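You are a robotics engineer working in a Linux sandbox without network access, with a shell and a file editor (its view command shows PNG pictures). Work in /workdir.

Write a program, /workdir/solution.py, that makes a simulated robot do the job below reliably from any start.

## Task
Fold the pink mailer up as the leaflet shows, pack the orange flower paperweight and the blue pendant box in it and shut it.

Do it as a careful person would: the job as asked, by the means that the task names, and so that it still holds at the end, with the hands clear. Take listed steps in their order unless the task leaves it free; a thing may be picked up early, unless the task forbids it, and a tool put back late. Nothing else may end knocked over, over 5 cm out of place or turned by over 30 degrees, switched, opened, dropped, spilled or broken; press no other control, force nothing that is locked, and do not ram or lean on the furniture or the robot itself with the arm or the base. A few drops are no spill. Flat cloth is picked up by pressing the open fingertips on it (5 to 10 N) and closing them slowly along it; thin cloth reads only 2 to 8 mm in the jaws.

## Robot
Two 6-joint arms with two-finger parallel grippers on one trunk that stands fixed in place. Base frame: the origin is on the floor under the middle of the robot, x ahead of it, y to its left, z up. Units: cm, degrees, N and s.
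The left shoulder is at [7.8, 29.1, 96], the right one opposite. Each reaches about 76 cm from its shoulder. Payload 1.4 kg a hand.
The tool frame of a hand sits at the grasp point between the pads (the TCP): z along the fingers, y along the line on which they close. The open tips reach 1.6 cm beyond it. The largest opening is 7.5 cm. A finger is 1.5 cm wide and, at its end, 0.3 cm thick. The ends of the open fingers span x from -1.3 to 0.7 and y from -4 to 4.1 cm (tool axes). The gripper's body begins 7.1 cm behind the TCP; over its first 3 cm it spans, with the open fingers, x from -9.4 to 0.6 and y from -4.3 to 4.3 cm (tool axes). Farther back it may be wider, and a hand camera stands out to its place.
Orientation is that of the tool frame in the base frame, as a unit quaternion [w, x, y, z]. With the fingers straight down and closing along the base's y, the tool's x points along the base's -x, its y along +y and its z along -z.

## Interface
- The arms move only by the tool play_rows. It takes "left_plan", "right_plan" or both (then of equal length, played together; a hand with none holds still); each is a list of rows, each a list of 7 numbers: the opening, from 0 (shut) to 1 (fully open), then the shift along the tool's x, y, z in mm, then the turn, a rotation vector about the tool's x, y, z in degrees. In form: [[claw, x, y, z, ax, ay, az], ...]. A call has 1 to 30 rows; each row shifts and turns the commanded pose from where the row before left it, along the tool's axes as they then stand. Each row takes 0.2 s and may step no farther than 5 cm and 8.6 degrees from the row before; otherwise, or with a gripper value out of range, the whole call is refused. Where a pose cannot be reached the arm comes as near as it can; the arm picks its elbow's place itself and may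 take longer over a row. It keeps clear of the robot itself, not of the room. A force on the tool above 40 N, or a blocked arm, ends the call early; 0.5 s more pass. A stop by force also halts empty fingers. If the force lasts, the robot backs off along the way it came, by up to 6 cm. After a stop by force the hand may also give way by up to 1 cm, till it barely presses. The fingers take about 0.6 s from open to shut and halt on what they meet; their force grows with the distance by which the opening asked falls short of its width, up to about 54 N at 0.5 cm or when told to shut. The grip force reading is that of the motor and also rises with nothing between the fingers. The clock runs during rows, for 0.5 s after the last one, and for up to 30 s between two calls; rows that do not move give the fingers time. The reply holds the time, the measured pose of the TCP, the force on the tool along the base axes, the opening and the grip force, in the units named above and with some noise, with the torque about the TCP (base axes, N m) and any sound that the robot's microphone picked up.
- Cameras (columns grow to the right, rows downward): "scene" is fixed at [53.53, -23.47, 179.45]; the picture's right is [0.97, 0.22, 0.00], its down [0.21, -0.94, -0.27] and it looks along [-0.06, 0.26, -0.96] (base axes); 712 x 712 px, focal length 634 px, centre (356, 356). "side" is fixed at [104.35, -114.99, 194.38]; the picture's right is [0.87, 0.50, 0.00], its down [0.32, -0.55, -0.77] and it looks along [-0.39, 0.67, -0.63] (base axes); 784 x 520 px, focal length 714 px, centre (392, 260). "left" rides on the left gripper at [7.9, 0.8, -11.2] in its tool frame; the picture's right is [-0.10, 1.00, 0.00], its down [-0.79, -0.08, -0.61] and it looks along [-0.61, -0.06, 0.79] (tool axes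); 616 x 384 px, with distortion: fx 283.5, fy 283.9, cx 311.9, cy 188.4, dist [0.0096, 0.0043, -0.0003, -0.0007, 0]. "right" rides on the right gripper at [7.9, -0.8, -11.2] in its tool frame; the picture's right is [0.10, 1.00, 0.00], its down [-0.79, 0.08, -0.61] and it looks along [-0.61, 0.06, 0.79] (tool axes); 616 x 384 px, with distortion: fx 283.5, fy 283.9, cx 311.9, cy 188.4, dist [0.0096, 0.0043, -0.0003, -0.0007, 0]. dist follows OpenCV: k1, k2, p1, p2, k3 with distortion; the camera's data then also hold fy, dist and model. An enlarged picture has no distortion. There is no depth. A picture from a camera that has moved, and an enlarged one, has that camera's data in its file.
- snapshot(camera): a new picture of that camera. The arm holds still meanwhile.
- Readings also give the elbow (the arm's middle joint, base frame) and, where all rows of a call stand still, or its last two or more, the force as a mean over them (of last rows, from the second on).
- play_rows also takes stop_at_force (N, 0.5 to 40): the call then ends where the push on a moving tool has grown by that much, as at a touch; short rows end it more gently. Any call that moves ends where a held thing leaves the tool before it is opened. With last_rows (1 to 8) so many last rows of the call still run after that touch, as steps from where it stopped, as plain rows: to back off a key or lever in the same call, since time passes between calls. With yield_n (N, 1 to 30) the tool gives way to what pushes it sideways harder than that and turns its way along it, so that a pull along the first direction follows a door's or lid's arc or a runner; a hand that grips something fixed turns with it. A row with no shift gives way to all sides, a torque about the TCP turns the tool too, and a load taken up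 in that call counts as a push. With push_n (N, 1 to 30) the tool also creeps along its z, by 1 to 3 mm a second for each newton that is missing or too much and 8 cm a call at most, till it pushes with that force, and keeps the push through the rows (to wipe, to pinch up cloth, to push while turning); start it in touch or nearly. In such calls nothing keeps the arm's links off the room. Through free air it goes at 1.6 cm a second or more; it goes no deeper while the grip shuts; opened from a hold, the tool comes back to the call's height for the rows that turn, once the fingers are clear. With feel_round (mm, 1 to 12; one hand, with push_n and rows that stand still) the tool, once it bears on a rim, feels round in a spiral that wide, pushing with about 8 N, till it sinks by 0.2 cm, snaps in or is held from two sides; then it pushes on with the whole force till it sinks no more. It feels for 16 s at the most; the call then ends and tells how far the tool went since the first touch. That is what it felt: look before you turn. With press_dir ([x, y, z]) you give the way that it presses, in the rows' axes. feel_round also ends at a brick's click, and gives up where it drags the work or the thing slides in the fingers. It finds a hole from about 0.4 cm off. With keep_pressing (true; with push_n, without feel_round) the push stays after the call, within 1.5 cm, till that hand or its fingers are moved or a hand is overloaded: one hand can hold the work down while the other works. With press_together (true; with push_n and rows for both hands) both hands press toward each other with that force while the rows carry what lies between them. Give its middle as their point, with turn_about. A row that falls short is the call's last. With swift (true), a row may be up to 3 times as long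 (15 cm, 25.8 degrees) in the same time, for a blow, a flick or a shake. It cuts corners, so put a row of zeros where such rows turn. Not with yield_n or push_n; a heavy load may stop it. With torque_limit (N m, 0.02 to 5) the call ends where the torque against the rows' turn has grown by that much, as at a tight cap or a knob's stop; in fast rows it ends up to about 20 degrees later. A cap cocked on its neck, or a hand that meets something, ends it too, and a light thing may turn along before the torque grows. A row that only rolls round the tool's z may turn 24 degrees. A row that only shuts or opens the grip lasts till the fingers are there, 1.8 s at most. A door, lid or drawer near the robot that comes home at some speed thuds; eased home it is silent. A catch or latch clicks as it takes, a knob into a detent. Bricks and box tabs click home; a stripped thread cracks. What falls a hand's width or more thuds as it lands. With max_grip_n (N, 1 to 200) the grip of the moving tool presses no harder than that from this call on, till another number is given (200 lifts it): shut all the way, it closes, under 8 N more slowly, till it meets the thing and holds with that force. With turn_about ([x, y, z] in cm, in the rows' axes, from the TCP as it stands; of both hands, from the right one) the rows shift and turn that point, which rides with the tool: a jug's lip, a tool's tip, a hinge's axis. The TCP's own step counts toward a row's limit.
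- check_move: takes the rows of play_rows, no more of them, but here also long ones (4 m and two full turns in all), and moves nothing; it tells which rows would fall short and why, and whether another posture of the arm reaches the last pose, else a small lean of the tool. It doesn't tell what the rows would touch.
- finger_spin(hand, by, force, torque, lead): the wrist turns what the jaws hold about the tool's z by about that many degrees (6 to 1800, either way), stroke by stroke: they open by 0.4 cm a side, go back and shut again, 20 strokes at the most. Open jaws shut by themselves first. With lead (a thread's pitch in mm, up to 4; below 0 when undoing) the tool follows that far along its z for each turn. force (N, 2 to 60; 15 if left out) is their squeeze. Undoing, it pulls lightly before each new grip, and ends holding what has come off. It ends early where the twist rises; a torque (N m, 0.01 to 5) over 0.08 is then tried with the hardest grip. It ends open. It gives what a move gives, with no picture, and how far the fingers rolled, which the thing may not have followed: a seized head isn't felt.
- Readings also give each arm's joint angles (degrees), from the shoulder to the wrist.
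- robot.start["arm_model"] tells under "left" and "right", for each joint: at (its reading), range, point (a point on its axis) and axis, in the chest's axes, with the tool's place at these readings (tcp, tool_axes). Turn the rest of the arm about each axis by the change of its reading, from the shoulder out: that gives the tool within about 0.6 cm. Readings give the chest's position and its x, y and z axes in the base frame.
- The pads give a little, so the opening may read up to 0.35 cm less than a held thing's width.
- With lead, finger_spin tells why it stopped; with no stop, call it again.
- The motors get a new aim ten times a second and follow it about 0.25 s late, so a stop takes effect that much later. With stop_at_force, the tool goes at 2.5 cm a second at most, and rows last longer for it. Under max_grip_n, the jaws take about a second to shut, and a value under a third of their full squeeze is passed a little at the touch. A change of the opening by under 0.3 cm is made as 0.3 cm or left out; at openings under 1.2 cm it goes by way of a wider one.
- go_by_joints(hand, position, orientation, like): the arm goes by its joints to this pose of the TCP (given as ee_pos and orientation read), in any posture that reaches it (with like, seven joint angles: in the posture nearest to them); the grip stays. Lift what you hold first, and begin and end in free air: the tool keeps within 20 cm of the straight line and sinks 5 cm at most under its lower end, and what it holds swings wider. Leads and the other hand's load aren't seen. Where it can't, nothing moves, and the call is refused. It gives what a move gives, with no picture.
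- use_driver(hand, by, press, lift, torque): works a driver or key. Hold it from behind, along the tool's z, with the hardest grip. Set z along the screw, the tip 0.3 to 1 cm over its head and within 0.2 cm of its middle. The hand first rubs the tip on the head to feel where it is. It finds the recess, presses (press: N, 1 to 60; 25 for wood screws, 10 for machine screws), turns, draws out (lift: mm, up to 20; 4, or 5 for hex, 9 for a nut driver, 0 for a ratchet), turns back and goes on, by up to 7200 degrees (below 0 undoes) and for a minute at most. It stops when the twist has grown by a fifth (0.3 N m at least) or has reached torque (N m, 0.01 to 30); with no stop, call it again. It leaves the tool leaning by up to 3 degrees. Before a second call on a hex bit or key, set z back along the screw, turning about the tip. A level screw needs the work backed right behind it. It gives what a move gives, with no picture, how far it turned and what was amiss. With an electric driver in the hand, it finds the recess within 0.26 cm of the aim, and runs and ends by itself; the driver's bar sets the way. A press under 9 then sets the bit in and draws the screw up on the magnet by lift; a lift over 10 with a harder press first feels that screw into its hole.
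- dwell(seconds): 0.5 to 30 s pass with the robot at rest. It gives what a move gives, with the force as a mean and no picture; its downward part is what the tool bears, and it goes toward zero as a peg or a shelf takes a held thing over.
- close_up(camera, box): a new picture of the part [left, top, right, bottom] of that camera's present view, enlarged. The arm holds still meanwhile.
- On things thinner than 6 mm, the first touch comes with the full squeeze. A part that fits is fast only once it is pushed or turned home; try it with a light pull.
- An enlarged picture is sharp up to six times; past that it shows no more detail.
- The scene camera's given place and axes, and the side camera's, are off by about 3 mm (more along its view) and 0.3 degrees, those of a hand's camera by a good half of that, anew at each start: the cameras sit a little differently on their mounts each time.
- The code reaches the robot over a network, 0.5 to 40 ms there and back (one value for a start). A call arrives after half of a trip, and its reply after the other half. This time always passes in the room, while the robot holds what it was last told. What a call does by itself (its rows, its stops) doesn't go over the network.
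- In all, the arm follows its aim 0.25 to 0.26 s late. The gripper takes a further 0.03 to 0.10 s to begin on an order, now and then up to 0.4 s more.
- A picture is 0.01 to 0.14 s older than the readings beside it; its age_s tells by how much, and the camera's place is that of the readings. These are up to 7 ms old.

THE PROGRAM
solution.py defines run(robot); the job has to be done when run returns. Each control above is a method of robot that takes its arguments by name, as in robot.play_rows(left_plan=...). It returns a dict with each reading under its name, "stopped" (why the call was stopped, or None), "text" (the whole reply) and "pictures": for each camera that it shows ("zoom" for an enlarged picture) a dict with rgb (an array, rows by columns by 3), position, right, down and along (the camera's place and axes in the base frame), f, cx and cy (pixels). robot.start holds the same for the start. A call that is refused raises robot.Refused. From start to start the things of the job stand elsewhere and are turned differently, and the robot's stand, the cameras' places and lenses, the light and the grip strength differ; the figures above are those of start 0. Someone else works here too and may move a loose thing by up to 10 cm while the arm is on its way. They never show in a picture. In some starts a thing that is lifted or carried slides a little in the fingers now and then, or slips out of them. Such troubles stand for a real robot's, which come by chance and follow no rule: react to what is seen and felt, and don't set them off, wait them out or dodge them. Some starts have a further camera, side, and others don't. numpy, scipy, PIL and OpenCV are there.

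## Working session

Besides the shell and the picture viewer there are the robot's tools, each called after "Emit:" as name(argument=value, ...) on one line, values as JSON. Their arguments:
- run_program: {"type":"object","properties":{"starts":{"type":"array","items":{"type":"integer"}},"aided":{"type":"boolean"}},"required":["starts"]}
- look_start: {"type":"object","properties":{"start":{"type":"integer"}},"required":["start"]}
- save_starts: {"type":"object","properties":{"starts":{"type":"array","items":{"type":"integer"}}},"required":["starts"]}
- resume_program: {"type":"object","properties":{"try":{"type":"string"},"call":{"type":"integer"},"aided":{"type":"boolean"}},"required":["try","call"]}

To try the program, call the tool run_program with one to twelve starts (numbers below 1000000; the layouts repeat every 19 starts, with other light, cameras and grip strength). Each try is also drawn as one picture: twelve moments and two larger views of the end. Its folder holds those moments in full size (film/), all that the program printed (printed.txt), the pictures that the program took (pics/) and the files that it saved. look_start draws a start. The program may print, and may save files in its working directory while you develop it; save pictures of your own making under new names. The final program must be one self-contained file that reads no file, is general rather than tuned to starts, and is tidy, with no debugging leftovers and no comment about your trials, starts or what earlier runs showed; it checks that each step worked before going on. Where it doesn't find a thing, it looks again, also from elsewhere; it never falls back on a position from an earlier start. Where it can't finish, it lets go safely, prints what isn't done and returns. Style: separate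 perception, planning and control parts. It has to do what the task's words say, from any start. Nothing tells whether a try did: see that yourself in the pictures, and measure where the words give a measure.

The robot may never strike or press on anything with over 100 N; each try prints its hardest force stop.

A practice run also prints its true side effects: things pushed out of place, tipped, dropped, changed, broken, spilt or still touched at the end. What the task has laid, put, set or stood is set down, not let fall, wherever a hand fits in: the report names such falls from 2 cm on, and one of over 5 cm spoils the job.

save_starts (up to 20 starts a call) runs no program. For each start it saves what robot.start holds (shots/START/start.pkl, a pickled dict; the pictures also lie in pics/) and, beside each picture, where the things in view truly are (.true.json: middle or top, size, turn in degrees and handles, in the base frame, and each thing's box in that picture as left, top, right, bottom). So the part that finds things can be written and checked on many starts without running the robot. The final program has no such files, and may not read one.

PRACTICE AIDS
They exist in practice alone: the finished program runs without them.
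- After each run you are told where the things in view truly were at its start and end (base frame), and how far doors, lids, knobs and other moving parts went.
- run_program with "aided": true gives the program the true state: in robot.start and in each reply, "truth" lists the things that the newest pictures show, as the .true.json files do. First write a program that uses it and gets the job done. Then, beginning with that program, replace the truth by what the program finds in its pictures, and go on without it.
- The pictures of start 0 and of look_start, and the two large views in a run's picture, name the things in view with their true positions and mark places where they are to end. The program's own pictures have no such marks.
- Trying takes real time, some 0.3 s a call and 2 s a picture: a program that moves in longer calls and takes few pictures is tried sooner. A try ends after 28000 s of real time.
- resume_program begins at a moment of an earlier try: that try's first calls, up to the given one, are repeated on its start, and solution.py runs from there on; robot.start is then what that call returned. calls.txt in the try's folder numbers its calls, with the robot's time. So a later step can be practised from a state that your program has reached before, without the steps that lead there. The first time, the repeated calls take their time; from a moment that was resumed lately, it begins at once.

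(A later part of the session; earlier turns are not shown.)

```bash
cd /workdir && cat src/e_move.py src/e_order.py src/d_ctrl.py
```

```text
# ============================================================================ planning: looking, moving the mailer, packing

HAND_CAMERA, HAND_SIGHT = np.array([7.9, 0, -11.2]) - TIP, np.array([-0.38, 0, 0.92])  # the sight line passes above the fingers
PRESS_SPOTS = {"base": (0, 0), LID: (0, 15.5), FRONT: (0, -7.7), "left outer wall": (-11.5, 0), "right outer wall": (11.5, 0),
               "left inner wall": (-17, 0), "right inner wall": (17, 0)}
SEATS = {BOX: (-2.9, 0.3), WEIGHT: (3.3, 0.3)}
DRAG_PRESS = 8
CARRYING = 7.2  # the height of a carried thing's foot


def plan_viewpoint(scene, hand, target, distance):
    """A pose from which a hand's camera looks steeply down on a point."""
    place = lambda R: target - R @ (HAND_CAMERA + distance * HAND_SIGHT)
    liking = lambda R: (angle_between(R @ HAND_SIGHT, -Z) / 6) ** 2
    return plan_alone(scene, hand, [Station(place, liking, FULL_GAP)])


def plan_tour(scene, hand, count=7):
    """Poses, as unlike each other as can be, from which a hand's camera sees the flat blank."""
    R = ATTITUDES[angle_between(ATTITUDES @ HAND_SIGHT, -Z) < 48]
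    tips = scene.mailer.at(0, 3) + np.random.default_rng(0).uniform(-5, 5, (len(R), 3)) * [1, 1, 0] - R @ (HAND_CAMERA + 28 * HAND_SIGHT)
    q, spare = inverse(hand, tips, R)
    room = scene.clearance(arm_balls(hand, q, FULL_GAP), other=RESTING[OTHER[hand]])
    q = q[(spare > 9) & (room > 2.5) & (tips[:, 2] > TABLE + 8)]
    postures = [REST]
    while len(postures) <= min(count, len(q)):
        postures.append(q[np.linalg.norm(q[:, None] - postures, axis=-1).min(1).argmax()])
    return [Pose(*forward(hand, posture), FULL_GAP) for posture in sorted(postures[1:], key=lambda posture: -posture[5])]


def stride(a, b):
    """How far the mailer's parts go between two places."""
    return np.linalg.norm((np.asarray(a) - b) * [1, 1, 0.3], axis=-1)


def plan_leg(scene, goal, longest):
    """Places that lead the mailer part of the way to a goal, round the other things."""
    start = scene.mailer.place
    goal = np.r_[goal[:2], start[2] + wrap(goal[2] - start[2])]
    vias = (start + goal) / 2 + np.r_[[[0, 0, 0]], np.random.default_rng(0).normal(0, [6, 7, 18], (160, 3))]
    paths = np.r_[np.linspace(start, vias, 7)[:-1], np.linspace(vias, goal, 7)]
    room = scene.room_for(paths)
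    need = np.minimum(np.minimum(room[0] + 0.4 * stride(paths, start), room[-1] + 0.4 * stride(paths, goal)), 2)
    gone = np.cumsum(np.r_[np.zeros((1, len(vias))), stride(paths[1:], paths[:-1])], 0)
    best = (gone[-1] + 6 * np.maximum(need - room, 0).sum(0) + np.maximum(30 - paths[6, :, 0], 0)).argmin()
    length = gone[-1, best] / np.ceil(gone[-1, best] / longest)
    return np.array([np.interp(np.linspace(0, length, 5), gone[:, best], values) for values in paths[:, best].T]).T


def plan_drag(scene, places):
    """Both hands press on parts of the mailer that lie flat, well apart, and slide it through places."""
    states, courses = [scene.mailer.put(place) for place in places], {hand: [] for hand in SIDE}
    for panel, spot in PRESS_SPOTS.items():
        points = np.array([state.at(*spot, CARD) for state in states])
        if scene.table.distance(points).max() < -2 and scene.mailer.on(panel, *spot)[2] < TABLE + 1.3:
            stations = [Station(on_face(points[0], Z, 2.5), upright(35), touching=tuple(PANELS))]
            stations += [Station(on_face(point, Z), upright(70), 0, state, tuple(PANELS), steady=3).straining(-DRAG_PRESS * Z) for point, state in zip(points, states)]
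            for hand in SIDE:
                course = Course(scene, hand, stations, keep=200)
                courses[hand].append((course.best(None, REST), course, np.array(spot)))
    pairs = []
    for (left_cost, left_poses, left_balls), _, left_spot in courses["left"]:
        for (right_cost, *_), course, right_spot in courses["right"]:
            span = np.linalg.norm(left_spot - right_spot)
            if span > 14 and (states[2].at(*left_spot) - states[2].at(*right_spot))[1] > 0:
                pairs.append((left_cost + 200 / span, right_cost, left_poses, left_balls, course))
    plans = [Plan(np.inf, "left", [])]
    for cost, right_cost, poses, balls, course in sorted(pairs, key=lambda pair: pair[0] + pair[1]):
        if cost + right_cost < cheapest(plans).cost:
            right_cost, right_poses, _ = course.best(balls, REST)
            plans.append(Plan(cost + right_cost, "left", poses, hold_poses=right_poses))
    return cheapest(plans)


def plan_shift(scene, places):
    """One hand takes the mailer through places by its front wall."""
    mailer, plans = scene.mailer, []
    for u in (-3, 3):
        hold = pinching(mailer, FRONT, [(u, -8.3)], [])[0]
        stations = hold.stations + [Station(state.on(FRONT, u, -8.3), whichever, CARD, state, (FRONT,), steady=30, turned=turn(Z, state.yaw - mailer.yaw))
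                                    for state in map(mailer.put, places[1:])]
        plans += [plan_alone(scene, hand, stations, hold.attitudes) for hand in SIDE]
    return cheapest(plans)


def plan_pull_out(scene):
    """One hand stops the leaflet, whose stand rests on the blank, while the other slides the blank from under it."""
    mailer, leaflet = scene.mailer, scene.things["leaflet"]
    rim, (along, inward, up) = rim_points(mailer, slice(None))[0], leaflet.axes.T
    foot, away = leaflet.centre - leaflet.axes @ (leaflet.half * [0, 1, 1]), -np.cross(Z, along)
    caught = rim[leaflet.distance(rim + Z).argmin()]
    ways = turn(Z, np.arange(-45, 46, 15)) @ away
    places = mailer.place + (max((foot - caught) @ away, 0) + 4) * ways / (ways @ away)[:, None]
    end = places[(np.minimum(scene.without("leaflet").room_for(places), 1.5) + 2 * ways @ away).argmax()]
    holds = []
    for beside, height in ((0, 4), (0, 9), (6, 6), (-6, 6)):
        point = foot + along * np.clip((caught - foot) @ along + beside, -19, 19) + height * up
        holds.append(Hold([Station(on_face(point, -inward, gap), whichever, touching=("leaflet",), steady=30) for gap in (3, 0.1)], press=0))
    states, plans = [mailer.put(place) for place in np.linspace(mailer.place, end, 3)], []
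    for (rank, spot), hand in product(enumerate([(0, 0), (6, 0), (-6, 0), (11.5, 0), (-11.5, 0)]), SIDE):
        stations = [Station(on_face(state.at(*spot, CARD), Z, height), upright(60), PRESS_GAP, state, tuple(PANELS), -press * Z, 30)
                    for state, height, press in [(mailer, 2.5, 0)] + [(state, 0, 2 * DRAG_PRESS) for state in states]]
        plans.append(plan_with_help(scene, hand, stations, holds, LEVEL_JAWS))
        plans[-1].cost, plans[-1].end = plans[-1].cost + 3 * rank, end
        if plans[-1].cost < 25:
            break
    return cheapest(plans)


def plan_move(scene, goal):
    """The next leg of the mailer's way to a place: by its front wall if that stands and can be reached, else by pressing on it."""
    plans = []
    for longest in (16, 8, 4):
        places = plan_leg(scene, goal, longest)
        for planner in (plan_shift, plan_drag) if scene.mailer.folds[FRONT] > 60 else (plan_drag,):
            plans.append(planner(scene, places))
            plans[-1].end = places[-1]
            if plans[-1].cost < FAIR:
                return plans[-1]
    return cheapest(plans)


LEANS = np.arange(-60, 61, 4)
BESIDE_FINGERS = ("board", "base", BOX, WEIGHT, *(name for name in PANELS if name.startswith(("left", "right")) and "wing" not in name))


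def grasp_options(scene, hand, foot, yaws, gap, short, tips=(0,)):
    """For each lean of the hand, the cheapest way to hold a thing that stands at a place: costs, attitudes and fingertips.

    The jaws close along one of the yaws, so far short of the thing's middle; tips are angles by which it may be out of level.
    """
    tips = np.array(tips, float)[:, None]
    R = turn(Z, yaws) @ turn(X, LEANS[:, None, None] + tips) @ with_jaws(X, -Z)[0]
    points = foot + 0.7 * R[..., 2] - short * unit(R[..., 2] * [1, 1, 0]) + (1.1 + short / 6 + 3 * sin(np.abs(tips)))[..., None] * Z
    cost = (tips / 5) ** 2
    for place in (points, points + (TABLE + CARRYING - foot[2]) * Z):
        q, spare = inverse(hand, place, R)
        room = scene.clearance(arm_balls(hand, q, gap), None, BESIDE_FINGERS, RESTING[OTHER[hand]])
        cost = cost + tightness((spare - 7) / 5) + tightness(room) + crowding(scene, place, R, gap)
    best = np.arange(len(LEANS)), *np.unravel_index(cost.reshape(len(LEANS), -1).argmin(1), cost.shape[1:])
    return cost[best], R[best], points[best]


def crowding(scene, points, R, gap):
    """The cost of fingers that come down close to an item that they aren't meant for."""
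    fingers = np.array([points + s * (gap / 2 + 0.3) * R[..., 1] for s in (1, -1)])
    return sum(beyond(-scene.things[name].distance(fingers).min(0), -1.2, 0.5) for name in SEATS if name in scene.things)


def plan_carry(scene, item, foot, yaws, askew=0):
    """A hand takes an item, with its jaws askew by an angle, and sets it down at a place, turned to one of some yaws."""
    others = scene.without(item.name)
    width = 2 * (item.outline @ [cos(askew), sin(askew)]).max() if askew % 90 == 0 else 2 * item.outline[:, 0].max() / cos(askew) + 0.7
    both_ways = lambda yaws: np.r_[yaws, np.add(yaws, 180)] + askew
    own, plans = range(0, 180, 20) if item.name == WEIGHT else [item.yaw], []
    for hand, short in product(SIDE, (0, 2.4) if item.name == BOX and askew == 0 else (0,)):
        up = grasp_options(others, hand, item.foot, both_ways(own), FULL_GAP, short)
        down = grasp_options(others, hand, foot, both_ways(yaws), width + 1, short, (0, -7, 7, -14, 14))
        cost = up[0] + down[0] + (LEANS / 25) ** 2 + 5 * short
        take, put = (Pose(points[cost.argmin()], R[cost.argmin()], FULL_GAP) for _, R, points in (up, down))
        raised = lambda pose, place: pose.but((TABLE + CARRYING - place[2]) * Z)
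        plans.append(Plan(cost.min(), hand, [raised(take, item.foot), take, raised(put, foot), put]))
    plan = cheapest(plans)
    corners = (item.corners() - plan.poses[1].tip) @ plan.poses[1].R
    plan.item, plan.foot, plan.width, plan.others = item, foot, width, others
    plan.cargo = np.linspace(corners, np.roll(corners, 2, 0), 5).reshape(-1, 3)
    return plan


def plan_packing(scene, item):
    return plan_carry(scene, item, scene.mailer.at(*SEATS[item.name], CARD), [scene.mailer.yaw])


def plan_parking(scene, item):
    """Sets an item down on the table where it is easy to take."""
    spots = np.array([(x, y, TABLE) for x in range(30, 53, 3) for y in range(-42, 43, 3)])
    room = np.min([block.distance(spots + Z) for block in scene.things.values()] + [*scene.mailer.distances(spots + Z).values()], 0)
    cost = beyond(-room, -12, 1.5) + beyond(scene.table.distance(spots), -7, 0.5) + np.abs(spots[:, 0] - 43) / 3 + np.linalg.norm(spots - item.foot, axis=1) / 4
    spot = spots[cost.argmin()]
    facing = np.degrees(np.arctan2(spot[1] - np.copysign(30, spot[1]), spot[0])) - 90
    plans = []
    for askew, doubt in ((0, 0), (12, 5), (-12, 5), (24, 15), (-24, 15), (90, 30))[:6 if item.name == BOX else 1]:
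        plans.append(plan_carry(scene, item, spot, facing + np.array([-30, 0, 30]), askew))
        plans[-1].cost += doubt
    plan = cheapest(plans)
    turned = plan.poses[3].R @ plan.poses[1].R.T @ item.axes
    parked = Thing(item.name, spot, np.degrees(np.arctan2(turned[1, 0], turned[0, 0])))
    plan.cost = max(plan.cost, plan_packing(scene, parked).cost) + 15
    return plan


# ============================================================================ planning: what comes next, and where

FLAT_PLACE, TRAY_PLACE, LID_PLACE = (38, 12, -78), (43, 14, -82), (44, 12, -80)  # where the arms reach well
TIPPED = {LID: 34, TUCK: 84}
SPLAYED = {"left front ear": -40, "right front ear": -40}  # by the side flaps, when the front wall is folded far over
RAISED = 10  # the fold from which a fingertip fits under a panel's edge


class Step:
    """One thing to do to the mailer: its planner, the skill that carries the plan out, and the folds that it should leave."""

    def __init__(self, name, planner, skill, folds, place):
        self.name, self.planner, self.skill, self.folds, self.place = name, planner, skill, folds, place


def find_place(scene, planner, favourite, elsewhere):
    """A free place for the mailer, near a favourite one, at which a step is easy; else the least hard one."""
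    places = favourite + np.array([(x, y, yaw) for x in range(-12, 7, 2) for y in range(-36, 13, 3) for yaw in range(-32, 33, 8)])
    room = scene.room_for(places)
    rank = np.linalg.norm((places - favourite) * [1, 0.5, 0.35], axis=1) + beyond(-room, -4, 1.2) + np.where(room < 1, np.inf, 0)
    rank[stride(places, scene.mailer.place) < 5 * elsewhere] = np.inf
    tried = [(np.inf, scene.mailer.place)]
    while len(tried) < 24 and min(cost for cost, _ in tried) > EASY + len(tried) and np.isfinite(rank.min()):
        place = places[rank.argmin()]
        tried.append((planner(scene.having(scene.mailer.put(place))).cost, place))
        rank += 8 * np.exp(-(stride(places, place) / 4.5) ** 2)
        rank[(places == place).all(1)] = np.inf
    return min(tried, key=lambda option: option[0])[1]


def lift_step(panel, roll):
    return Step(f"raise the edge of the {panel}", lambda scene: plan_lift_edge(scene, panel, roll), "lift_edge", {panel: 16}, FLAT_PLACE)


def front_wall_step(folds, tries):
    name = "fold up the front wall"
    if folds[FRONT] < RAISED:
        return lift_step(FRONT, 42)
    if folds[FRONT] < 83:
        return Step(name, lambda scene: plan_front_wall(scene, 157 + 3 * min(tries[name], 2)), "sweep", {FRONT: 92, **SPLAYED}, FLAT_PLACE)
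    return None


def back_wall_step(folds, tries):
    ear = "left back ear"
    if folds[BACK] > 34:
        return None
    if folds[ear] < RAISED and folds[BACK] < 14:
        return lift_step(ear, 36)
    return Step("fold up the back wall", lambda scene: plan_back_wall(scene, ear), "turn_by_ear", {BACK: 42, ear: 27}, FLAT_PLACE)


def ear_step(folds, tries):
    for side in SIDE:
        if sum(folds[panel] for panel in side_flap(side)) < RAISED:
            return lift_step(side + " inner wall", 40)
    for ear in ("left front ear", "right front ear", "left back ear", "right back ear"):
        if folds[ear] < 76:
            name = "fold in the " + ear
            return Step(name, lambda scene: plan_ear(scene, ear, 152 + 4 * min(tries[name], 2)), "sweep", {ear: 89}, TRAY_PLACE)
    return None


def side_step(folds, tries, locked):
    for side in ("right", "left"):
        name, (outer, top, inner) = f"roll in the {side} side", side_flap(side)
        if folds[outer] + folds[top] + folds[inner] < RAISED:
            return lift_step(inner, 40)
        if folds[outer] < 75 or side not in locked and (tries[name] < 2 or folds[top] + folds[inner] < 160):
            return Step(name, lambda scene: plan_side(scene, side), "fold_side", {BACK: 90, **dict(zip(side_flap(side), ROLLED))}, TRAY_PLACE)
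    return None


def wing_step(folds, tries):
    for wing in ("left lid wing", "right lid wing"):
        if folds[wing] < 45:
            return Step("bend the " + wing, lambda scene: plan_turn_wing(scene, wing, 108), "turn_flap", {wing: 62}, LID_PLACE)
        if folds[wing] < 80:
            return Step("fold in the " + wing, lambda scene: plan_squeeze_wing(scene, wing), "squeeze_flap", {wing: 90}, LID_PLACE)
    return None


def plan_tuck_flap_before_shutting(scene):
    """The mailer is hard to move once its lid is tipped, so its place has to do for shutting too."""
    plan = plan_squeeze_tuck_flap(scene)
    plan.cost = max(plan.cost, plan_shut(scene.having(scene.mailer.folded(TIPPED))).cost)
    return plan


def lid_step(folds, tries):
    if folds[LID] > 83:
        return None
    if folds[LID] < 20 and folds[TUCK] < 35:
        return Step("bend the tuck flap", lambda scene: plan_turn_tuck_flap(scene, 90), "turn_flap", {TUCK: 49}, LID_PLACE)
    if folds[LID] < 20:
        return Step("fold in the tuck flap", plan_tuck_flap_before_shutting, "squeeze_flap", TIPPED, LID_PLACE)
    return Step("shut the lid", plan_shut, "shut_lid", {LID: 91, TUCK: 88}, LID_PLACE)


# ============================================================================ control


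class Arm:
    """Turns aims into rows, making up for the joints' offsets, friction and give."""

    def __init__(self, hand, reading):
        self.hand, self.misreading = hand, Misreading(hand)
        self.rub = np.zeros(6)  # where each joint is in its dead band, from -1 to 1
        self.read(reading)
        self.restart(self.gap)

    def read(self, reading):
        R = Rotation.from_quat(np.roll(reading[self.hand + "_orientation"], -1)).as_matrix()
        self.read_pose = reading[self.hand + "_ee_pos"] + R @ TIP, R
        self.read_joints = inverse(self.hand, *self.read_pose)[0]
        self.gap = reading[self.hand + "_finger_gap"]
        self.grip = reading[self.hand + "_gripper_force"]
        self.force = np.array(reading[self.hand + "_ft_force"])

    def restart(self, gap):
        """The command has become the measured pose."""
        self.command, self.adrift = self.read_pose, False
        self.aim = Pose(*self.pose, gap)

    def learn(self, misreading):
        aim = self.misreading.reading(self.aim.tip, self.aim.R)
        self.misreading, self.aim = misreading, Pose(*misreading.true_pose(aim), self.aim.gap)

    @property
    def joints(self):
        return self.read_joints - JOINT_PLAY * self.rub

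    @property
    def pose(self):
        return self.misreading.true_pose(self.joints)

    @property
    def tip(self):
        return self.pose[0]

    @property
    def aim_joints(self):
        return inverse(self.hand, self.aim.tip, self.aim.R)[0]

    @property
    def at_rest(self):
        return np.abs(self.aim_joints - REST).max() < 1

    def balls(self):
        return arm_balls(self.hand, self.aim_joints, self.aim.gap)

    def rows_to_joints(self, q, gap):
        tip, R = forward(self.hand, q)
        rows = []
        while True:
            now, axes = self.command
            shift = axes.T @ ((tip - R @ TIP) - (now - axes @ TIP))
            twist = rot_log(axes.T @ R)
            share = 1 / max(np.linalg.norm(shift) / 4.95, np.linalg.norm(twist) / 8.5, 1)
            turned = axes @ rot_exp(twist * share)
            self.command = now - axes @ TIP + axes @ shift * share + turned @ TIP, turned
            rows.append([float(x) for x in (np.clip(gap / FULL_GAP, 0, 1), *shift * share * 10, *twist * share)])
            if share == 1:
                return rows

    def take_back(self, rows):
        """Rows that were made ready haven't been played."""
        tip, R = self.command
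        centre = tip - R @ TIP
        for row in rows[::-1]:
            R = R @ rot_exp(row[4:]).T
            centre = centre - R @ row[1:4] / 10
        self.command, self.aim = (centre + R @ TIP, R), Pose(*self.pose, self.aim.gap)

    def deflection(self, pose):
        """The joints' readings at a pose, and by how much its load bends the joints."""
        q = self.misreading.reading(pose.tip, pose.R)
        return q, give(self.hand, q, pose.load)

    def compliance(self):
        """The fingertips' give, in cm for a newton."""
        J = np.degrees(jacobian(self.hand, self.aim_joints)[:3])
        return J @ (J / JOINT_STIFFNESS).T / 100

    def rows_to(self, pose):
        (q, bend), (q_before, bend_before) = self.deflection(pose), self.deflection(self.aim)
        self.rub = np.clip(self.rub + (q - q_before + 0.3 * (bend - bend_before)) / 0.12, -1, 1)
        self.aim = pose
        return self.rows_to_joints(q + (JOINT_FRICTION + JOINT_PLAY) * self.rub + bend, pose.gap)

    def rows_along(self, poses, step=3.0, swing=6.0):
        rows = []
        for pose in poses:
            a = self.aim
            twist = rot_log(a.R.T @ pose.R)
            count = max(np.linalg.norm(pose.tip - a.tip) / step, np.linalg.norm(twist) / swing, np.linalg.norm((pose.load - a.load)[:3]) / 4, 1)
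            for t in np.linspace(0, 1, int(np.ceil(count - 1e-6)) + 1)[1:]:
                rows += self.rows_to(a.toward(pose, t))
        return rows

    def rows_through(self, postures, gap):
        rows = []
        for q in postures:
            start = self.aim_joints
            tips, R = forward(self.hand, np.linspace(start, q, 9))
            travel = np.linalg.norm(np.diff(tips, axis=0), axis=1).max() / 4.2
            swing = np.linalg.norm(rot_log(transpose(R[:-1]) @ R[1:]), axis=1).max() / 7.6
            for between in np.linspace(start, q, int(8 * max(travel, swing)) + 2)[1:]:
                rows += self.rows_to(Pose(*forward(self.hand, between), gap))
        return rows

    def rows_to_trim(self):
        """A nudge that takes each joint the last bit through its friction."""
        error = self.misreading.reading(self.aim.tip, self.aim.R) - self.joints
        command, way = inverse(self.hand, *self.command)[0], np.sign(error)
        held = np.maximum((command - self.read_joints) * way, 0.7 * JOINT_FRICTION)
        off = np.abs(error) > [0.08, 0.1, 0.1, 0.2, 0.2, 0.5]
        self.rub = np.where(off, way, self.rub)
        return self.rows_to_joints(np.where(off, self.read_joints + error + way * held, command), self.aim.gap)


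class Body:
    """Both arms, and the calls that move them."""

    def __init__(self, robot):
        self.robot, self.heard = robot, ""
        self.arms = {hand: Arm(hand, robot.start) for hand in SIDE}

    def note(self, reading):
        self.heard += "".join(line for line in reading["text"].splitlines() if line.startswith("heard"))
        for arm in self.arms.values():
            if arm.hand + "_ee_pos" in reading:
                arm.read(reading)
        return reading

    def play(self, plans, **options):
        """Plays rows; tells whether they ran to their end, or were stopped because something left the jaws."""
        count = max(map(len, plans.values()))
        plans = {hand: rows + [[rows[-1][0], 0, 0, 0, 0, 0, 0]] * (count - len(rows)) for hand, rows in plans.items()}
        for first in range(0, count, 30):
            try:
                reply = self.note(self.robot.play_rows(**{hand + "_plan": rows[first:first + 30] for hand, rows in plans.items()}, **options))
            except self.robot.Refused as refusal:
                for hand, rows in plans.items():
                    self.arms[hand].take_back(rows[first:])
                raise Stuck(str(refusal))
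            if reply["stopped"]:
                for arm in self.arms.values():
                    arm.restart(arm.aim.gap)
                if "left the tool" in reply["text"]:
                    return False
                raise Stuck("an arm was stopped by what it met")
            if short := dict(re.findall(r"(left|right) hand out of reach\D*(\d+)", reply["text"])):
                for hand, rows in plans.items():
                    self.arms[hand].take_back(rows[first + min(map(int, short.values())) - (hand in short):])
                    self.arms[hand].adrift |= hand in short
                raise Stuck("an arm fell short")
        return True

    def send_afresh(self, hand):
        """Sends an arm in free air to its aim outright, when it isn't known just where rows have left its command."""
        arm = self.arms[hand]
        tip, R = forward(hand, arm.misreading.reading(arm.aim.tip, arm.aim.R))
        self.note(self.robot.go_by_joints(hand=hand, position=list(tip - R @ TIP), orientation=list(np.roll(Rotation.from_matrix(R).as_quat(), 1))))
        arm.command, arm.adrift = (tip, R), False

    def move(self, hand, poses, step=3.0, swing=6.0, **options):
        return self.play({hand: self.arms[hand].rows_along(poses, step, swing)}, **options)

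    def trim(self, hand, tolerance=0.12, tries=2):
        arm = self.arms[hand]
        for _ in range(tries):
            if np.linalg.norm(arm.tip - arm.aim.tip) > tolerance:
                self.play({hand: arm.rows_to_trim()})

    def move_both(self, routes, step):
        """Leads both hands through their poses, in step with each other."""
        plans = {hand: [] for hand in routes}
        for poses in zip(*routes.values()):
            legs = {hand: (self.arms[hand].aim, pose) for hand, pose in zip(routes, poses)}
            count = max(max(np.linalg.norm(b.tip - a.tip) / step, np.linalg.norm(rot_log(a.R.T @ b.R)) / 5, np.linalg.norm(b.load - a.load) / 3) for a, b in legs.values())
            for share in np.linspace(0, 1, int(count) + 2)[1:]:
                for hand, (a, b) in legs.items():
                    plans[hand] += self.arms[hand].rows_to(a.toward(b, share))
        return self.play(plans)

    def travel(self, scene, hand, pose, cargo=None):
        """Takes a hand through free air to a pose; the jaws change their opening where there is most room for that."""
        arm = self.arms[hand]
        goal = inverse(hand, pose.tip, pose.R)[0]
        gap = arm.aim.gap if np.abs(goal - REST).max() < 1 else pose.gap
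        width = arm.gap if cargo is not None else gap if arm.at_rest else max(gap, arm.gap)
        way = plan_transit(scene, hand, arm.aim_joints, goal, width, self.arms[OTHER[hand]].balls(), cargo)
        rows = arm.rows_through(way, gap)
        if not self.play({hand: rows + (arm.rows_to(pose) if gap != pose.gap else [])}):
            raise Stuck(f"something left the {hand} hand on its way")

    def wait(self, seconds):
        self.note(self.robot.dwell(seconds=seconds))
```

```bash
cd /workdir && cat src/f_skills.py
```

```text
# ============================================================================ control: skills

EMPTY = -9  # what shut jaws read with nothing between them


class Hands(Body):
    """Carries out plans."""

    def __init__(self, robot):
        super().__init__(robot)
        self.eyes = Eyes(robot, self.arms)
        self.helper, self.held, self.pinching, self.way_back, self.wary = None, None, False, 0.0, True
        self.locked = set()  # the sides whose tabs have clicked home

    def approach(self, scene, hand, pose):
        """Brings a hand near the mailer, and makes sure that this hasn't been moved meanwhile."""
        self.travel(scene, hand, pose)
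        if self.wary and not self.helper and not self.eyes.in_place(scene.mailer):
            raise Moved("the mailer isn't where it was")

    def rest(self, scene):
        """Takes both arms out of the way, the upper one first."""
        for hand in sorted(SIDE, key=lambda hand: -self.arms[hand].tip[2]) * 3:
            arm = self.arms[hand]
            try:
                if not arm.at_rest:
                    self.travel(scene, hand, Pose(*forward(hand, REST), FULL_GAP))
                if arm.adrift:
                    self.send_afresh(hand)
            except (Stuck, self.robot.Refused):
                with suppress(Stuck):
                    self.move(hand, [arm.aim.but(3 * Z - 3 * arm.aim.R[:, 2], load=NO_LOAD)], step=1.5)

    def release(self):
        """Frees both hands from whatever they hold or press on, the helping one last."""
        for hand in sorted(SIDE, key=lambda hand: hand == self.helper):
            arm = self.arms[hand]
            if not arm.at_rest:
                with suppress(Stuck):
                    self.let_go(hand, min(max(arm.gap + 1.5, 3), FULL_GAP))
        self.helper = None

    def pinch(self, hand, pose, force, thickness=CARD):
        """Shuts the jaws on card, and makes sure that they have it."""
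        self.move(hand, [pose.but(gap=0)] * 4, max_grip_n=force)
        if not EMPTY < self.arms[hand].gap < thickness + 0.5:
            raise Stuck(f"the {hand} hand missed the card")

    def take_hold(self, scene, plan):
        hand, hold, poses = OTHER[plan.hand], plan.hold, plan.hold_poses
        self.approach(scene, hand, poses[0])
        self.move(hand, poses[1:2], step=1.2)
        gap = 0 if hold.pinch else poses[1].gap
        if hold.pinch:
            self.pinch(hand, poses[1], hold.pinch, hold.thickness)
        turning = [pose.but(gap=0) for pose in poses[2:5] if pose.load.any()]
        self.move(hand, [poses[1].but(gap=gap, load=-hold.press * Z), *turning], step=0.6, swing=3)
        self.helper, self.held, self.pinching = hand, self.arms[hand].aim, bool(hold.pinch)
        self.way_back = max(np.linalg.norm(poses[1].tip - poses[0].tip), 4.5)

    def let_go(self, hand, gap=3.0, back=4.5):
        """Unloads a hand, opens it if it grips, and draws it back."""
        arm = self.arms[hand]
        pose = arm.aim.but(load=NO_LOAD)
        if hand == self.helper:
            self.helper, back = None, self.way_back
        if arm.gap > EMPTY and arm.grip > 3 and pose.gap < arm.gap + 0.2:
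            self.move(hand, [pose] + [pose.but(gap=gap)] * 3, max_grip_n=200)
            pose = pose.but(gap=gap)
        self.move(hand, [pose, pose.but(-back * pose.R[:, 2])], step=1.5)

    def work(self, hand, poses, step=1.0, swing=4.0, share=1.0, **options):
        """Moves the working hand while the helping one takes up its sideways push."""
        if not self.helper:
            return self.move(hand, poses, step, swing, **options)
        arm, helper, held = self.arms[hand], self.arms[self.helper], self.held
        for attempt in (poses, poses[-1:]):
            rows, helper_rows = [], []
            for pose in attempt:
                part = arm.rows_along([pose], step, swing)
                push = -share * pose.load[:3] * [1, 1, 0]
                twist = np.cross(pose.tip - held.tip, push) * self.pinching
                loads = np.linspace(helper.aim.load, np.r_[push[:2], held.load[2], twist], len(part) + 1)[1:]
                rows += part
                helper_rows += [row for load in loads for row in helper.rows_to(held.but(load=load))]
            if self.play({hand: rows, self.helper: helper_rows}, **options):
                return True
        return False

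    def steer(self, hand, poses, most, tolerance=0.3, tries=2, step=1.0):
        """Leads the fingertips through poses, pushing harder, up to a limit, where they lag behind."""
        arm, extra = self.arms[hand], np.zeros(3)
        for pose in poses:
            for _ in range(tries + 2 * (pose is poses[-1])):
                load = pose.load[:3] + extra
                load *= min(1, most / max(np.linalg.norm(load), 1e-6))
                self.work(hand, [pose.but(load=load)], step)
                lag = pose.tip - arm.tip
                extra = load - pose.load[:3] + 0.7 * np.linalg.solve(arm.compliance() + 0.08 * np.eye(3), lag)
                if np.linalg.norm(lag) < tolerance:
                    break

    def push_along(self, hand, poses, ways, force, lead=5):
        """Pushes the fingertips along a path, aiming just ahead of them, and harder where they stall."""
        arm, path = self.arms[hand], finely([pose.but(load=way) for pose, way in zip(poses, ways)], 0.25)
        tips, last = np.array([pose.tip for pose in path]), len(path) - 1
        at, push, aside, stalls = 0, force, np.zeros(3), 0
        while at < last - 1 and stalls < 6:
            aim = min(at + lead, last)
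            way = unit(path[at].load[:3])
            self.work(hand, [path[aim].but(load=push * way + aside)], step=1.3, swing=6)
            now = at + np.linalg.norm(tips[at:aim + 8] - arm.tip, axis=1).argmin()
            off, tangent = tips[now] - arm.tip, unit(tips[min(now + 2, last)] - tips[max(now - 2, 0)])
            aside = 0.8 * aside + 0.6 * np.linalg.solve(arm.compliance() + 0.08 * np.eye(3), off - tangent * (off @ tangent))
            push = np.clip(push + 2.2 * (0.8 - min((now - at) / (aim - at), 1.3)), 0, 2 * force + 7)
            stalls = 0 if now > at + 1 else stalls + 1
            at = now
        return at >= last - 3

    def lift_edge(self, scene, plan, grip=20):
        hand, low = plan.hand, plan.poses[1]
        down = -STRADDLE_PRESS * Z

        def rolled(angle, share=1.0):
            T = turn(plan.along, angle)
            tip = plan.foot + T @ (low.tip - plan.foot)
            return Pose(tip, T @ low.R, 0, np.r_[down, share * np.cross(plan.foot - tip, down)])

        self.approach(scene, hand, plan.poses[0])
        self.move(hand, [low.but(0.4 * Z), low.but(0.4 * Z)], step=1)
        self.trim(hand)
        self.move(hand, [low.but(load=-4 * Z), low.but(load=down)], step=1)
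        self.move(hand, [low.but(gap=0, load=down)] * 3, max_grip_n=grip)
        self.move(hand, [rolled(0, share) for share in (0.3, 0.6, 0.8, 1)] + [rolled(angle) for angle in np.arange(2.5, plan.roll + 2.6, 2.5)])
        self.wait(3)
        last = self.arms[hand].aim.but(gap=FULL_GAP)
        self.move(hand, [last] * 3, max_grip_n=200)
        self.move(hand, [last.but(load=NO_LOAD), plan.poses[-1].but(gap=FULL_GAP)], step=1.5)

    def sweep(self, scene, plan):
        """Folds a panel well past its place and holds it there, so that it springs back to its place."""
        hand, entry = plan.hand, len(plan.poses) - len(plan.angles)
        self.take_hold(scene, plan)
        self.travel(scene, hand, plan.poses[0])
        self.move(hand, plan.poses[1:entry], step=0.9)
        self.trim(hand, 0.25, 1)
        self.push_along(hand, plan.poses[entry - 1:], plan.ways[:1] + plan.ways, plan.force)
        self.wait(10)
        clear = np.abs(plan.angles - (SPRING_BACK * plan.angles[-1] - 22)).argmin()
        back = plan.poses[entry + clear:-1][::-1]
        self.work(hand, [*back, back[-1].but(-0.5 * plan.ways[clear] - 5 * back[-1].R[:, 2])], step=1.5)
        self.let_go(self.helper)

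    def turn_pinched(self, hand, poses, grip, swing):
        """Pinches card at the first pose, turns it through the others, holds it there, and lets go of it on the way back."""
        self.pinch(hand, poses[0], grip)
        turning = [pose.but(gap=0) for pose in poses[1:]]
        self.work(hand, turning, step=0.6, swing=swing)
        self.wait(10)
        self.work(hand, turning[-2:-4:-1], step=0.6, swing=swing)
        self.let_go(hand, poses[0].gap)

    def turn_by_ear(self, scene, plan):
        self.take_hold(scene, plan)
        for mailer, poses in plan.strokes:
            self.travel(scene.having(mailer), plan.hand, poses[0])
            self.move(plan.hand, poses[1:3], step=0.9)
            self.turn_pinched(plan.hand, poses[2:], 28, 3)
        self.let_go(self.helper)

    def turn_flap(self, scene, plan):
        self.take_hold(scene, plan)
        self.travel(scene, plan.hand, plan.poses[0])
        self.move(plan.hand, plan.poses[1:2], step=1.2)
        self.turn_pinched(plan.hand, plan.poses[1:], 35, 4)
        self.let_go(self.helper)

    def squeeze_flap(self, scene, plan):
        hand, poses = plan.hand, plan.poses
        if plan.hold:
            self.take_hold(scene, plan)
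        self.approach(scene, hand, poses[0])
        self.trim(hand)
        self.work(hand, poses[1:plan.shut], step=0.5)
        self.work(hand, [poses[plan.shut]] * 3 + poses[plan.shut:plan.held + 1], step=0.6, swing=3, max_grip_n=25)
        self.wait(10)
        self.work(hand, [pose for pose in poses[plan.held + 1:] for _ in range(2)], max_grip_n=200)
        if plan.hold:
            self.let_go(self.helper)

    def shut_lid(self, scene, plan):
        hand, poses = plan.hand, plan.poses
        self.approach(scene, hand, poses[0])
        self.trim(hand)
        self.heard = ""
        for pose in poses[1:-1]:
            self.move(hand, [pose], step=0.4, swing=3)
        for force in (10, 18):
            self.move(hand, [poses[-2].but(load=-force * Z)] * 2)
        self.wait(10)
        self.move(hand, [poses[-2].but(load=NO_LOAD), poses[-1]])

    def crease_top(self, scene, plan):
        hand, poses = plan.hand, plan.creasing
        inward = -scene.mailer.way(outward(hand), 0)
        self.travel(scene, hand, poses[0])
        self.move(hand, poses[1:3], step=1)
        self.steer(hand, poses[3:-1], 5)
        presses = [poses[-2].but(load=side * inward - down * Z) for down, side in ((6, 3), (12, 6), (18, 9), (24, 10), (28, 8))]
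        self.work(hand, [pose for press in presses for pose in (press, press)] + [poses[-1].but(load=3 * inward - 26 * Z)], share=0.7)
        self.wait(10)
        last = poses[-1]
        self.work(hand, [last, last.but(2 * Z), last.but(3 * Z - 4 * last.R[:, 2])])

    def roll_in(self, scene, plan):
        """Rolls a creased side flap in and rocks the jaws on it; tells whether its tab clicked home."""
        hand, arm = plan.hand, self.arms[plan.hand]
        self.travel(scene, hand, plan.rolling[0])
        self.trim(hand)
        self.steer(hand, plan.rolling[1:], 6, step=0.6)
        self.heard = ""
        level, tilted = plan.rocking
        for grip in (12, 15, 19):
            self.work(hand, [tilted.but(gap=arm.gap + 0.6)] * 2, swing=3, max_grip_n=200)
            self.work(hand, [tilted] * 3, max_grip_n=grip)
            for _ in range(2):  # one stroke lifts the tab over the base, the other sinks it into its slot
                self.work(hand, [level.but((arm.tip - level.tip) * Z + 0.2 * Z, load=level.load + np.r_[3 * Z, 0, 0, 0])] * 2, swing=2)
                self.work(hand, [tilted.but(load=tilted.load - np.r_[1.5 * Z, 0, 0, 0])] * 2, swing=2)
                if "click" in self.heard:
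                    break
            if "click" in self.heard:
                break
        self.work(hand, [level.but(load=NO_LOAD)], swing=2)
        self.let_go(hand)
        return "click" in self.heard

    def fold_side(self, scene, plan):
        self.take_hold(scene, plan)
        standing = scene.mailer.folded({BACK: PROPPED + 2})
        if plan.creasing:
            self.crease_top(scene.having(standing), plan)
            standing = standing.folded(dict(zip(side_flap(plan.hand), CREASED)))
        if self.roll_in(scene.having(standing), plan):
            self.locked.add(plan.hand)
        self.let_go(self.helper)

    def shift(self, scene, plan):
        hand, poses = plan.hand, plan.poses
        self.approach(scene, hand, poses[0])
        self.move(hand, poses[1:2], step=1.5)
        self.pinch(hand, poses[1], 20)
        self.move(hand, [pose.but(gap=0) for pose in poses[2:]], step=1.5, swing=4)
        self.let_go(hand)

    def pull_out(self, scene, plan):
        hand, (above, *sliding) = plan.hand, plan.poses
        pull = np.r_[TABLE_FRICTION * 2 * DRAG_PRESS * unit(sliding[-1].tip - sliding[0].tip), 0, 0, 0]
        self.take_hold(scene, plan)
        self.travel(scene, hand, above)
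        self.move(hand, [sliding[0].but(load=NO_LOAD), sliding[0]] + [pose.but(load=pose.load + pull) for pose in sliding + sliding[-1:]], step=0.5)
        self.let_go(hand)
        self.let_go(self.helper)

    def drag(self, scene, plan, press=DRAG_PRESS):
        routes = {"left": plan.poses, "right": plan.hold_poses}
        self.travel(scene, "left", routes["left"][0])
        self.approach(scene, "right", routes["right"][0])

        def pressed(poses):
            sliding = [b.but(load=press * (TABLE_FRICTION * unit(b.tip - a.tip) - Z)) for a, b in zip(poses[1:], poses[2:])]
            return [poses[1], poses[1].but(load=-press * Z), *sliding, sliding[-1], poses[-1], poses[-1].but(3 * Z)]

        self.move_both({hand: pressed(poses) for hand, poses in routes.items()}, step=0.8)

    def carry(self, scene, plan, level):
        """Takes an item and sets it down; level gives the height of what it stands on."""
        hand, item, arm = plan.hand, plan.item, self.arms[plan.hand]
        above, take, over, put = plan.poses
        self.travel(scene, hand, above)
        seen = find_item(self.eyes.view(hand), item.name, level) or find_item(self.eyes.view("scene"), item.name, level)
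        if self.wary and (seen is None or np.linalg.norm(seen.foot - item.foot) > 1.5 or item.name == BOX and abs(wrap(seen.yaw - item.yaw, 180)) > 12):
            raise Moved(f"the {item.name} isn't where it was")
        if seen is not None and np.linalg.norm(seen.foot - item.foot) < 1.5:
            take = take.but(take.R[:, 1] * ((seen.foot - item.foot) @ take.R[:, 1]))
        self.move(hand, [take.but(2.5 * Z)] * 2, step=1.5)
        self.trim(hand)
        self.move(hand, [take] * 2, step=0.8)
        self.trim(hand, 0.2, 1)
        holds = lambda: abs(arm.gap - plan.width) < 0.9
        if arm.tip[2] < take.tip[2] + 0.7:
            self.move(hand, [take.but(gap=0)] * 6, max_grip_n=14)
        if not holds() or arm.aim.gap:
            self.move(hand, [take] * 3 + [above], step=1.5, max_grip_n=200)
            raise Stuck(f"the jaws missed the {item.name}")
        if self.move(hand, [above.but(gap=0)], step=1.5) and holds():
            self.travel(plan.others, hand, over.but(gap=0), plan.cargo)
            self.trim(hand, 0.2, 1)
        if not holds():
            raise Stuck(f"the {item.name} slipped out")
        self.set_down(hand, put)

    def set_down(self, hand, pose):
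        arm = self.arms[hand]
        self.move(hand, [pose.but(gap=0), pose.but(gap=0, load=-2 * Z)], step=0.8)
        free = pose.but(gap=min(arm.gap + 1.1, FULL_GAP))
        self.move(hand, [free] * 3, max_grip_n=200)
        self.move(hand, [free.but((TABLE + CARRYING + 0.5 - pose.tip[2]) * Z)], step=1.2)
```

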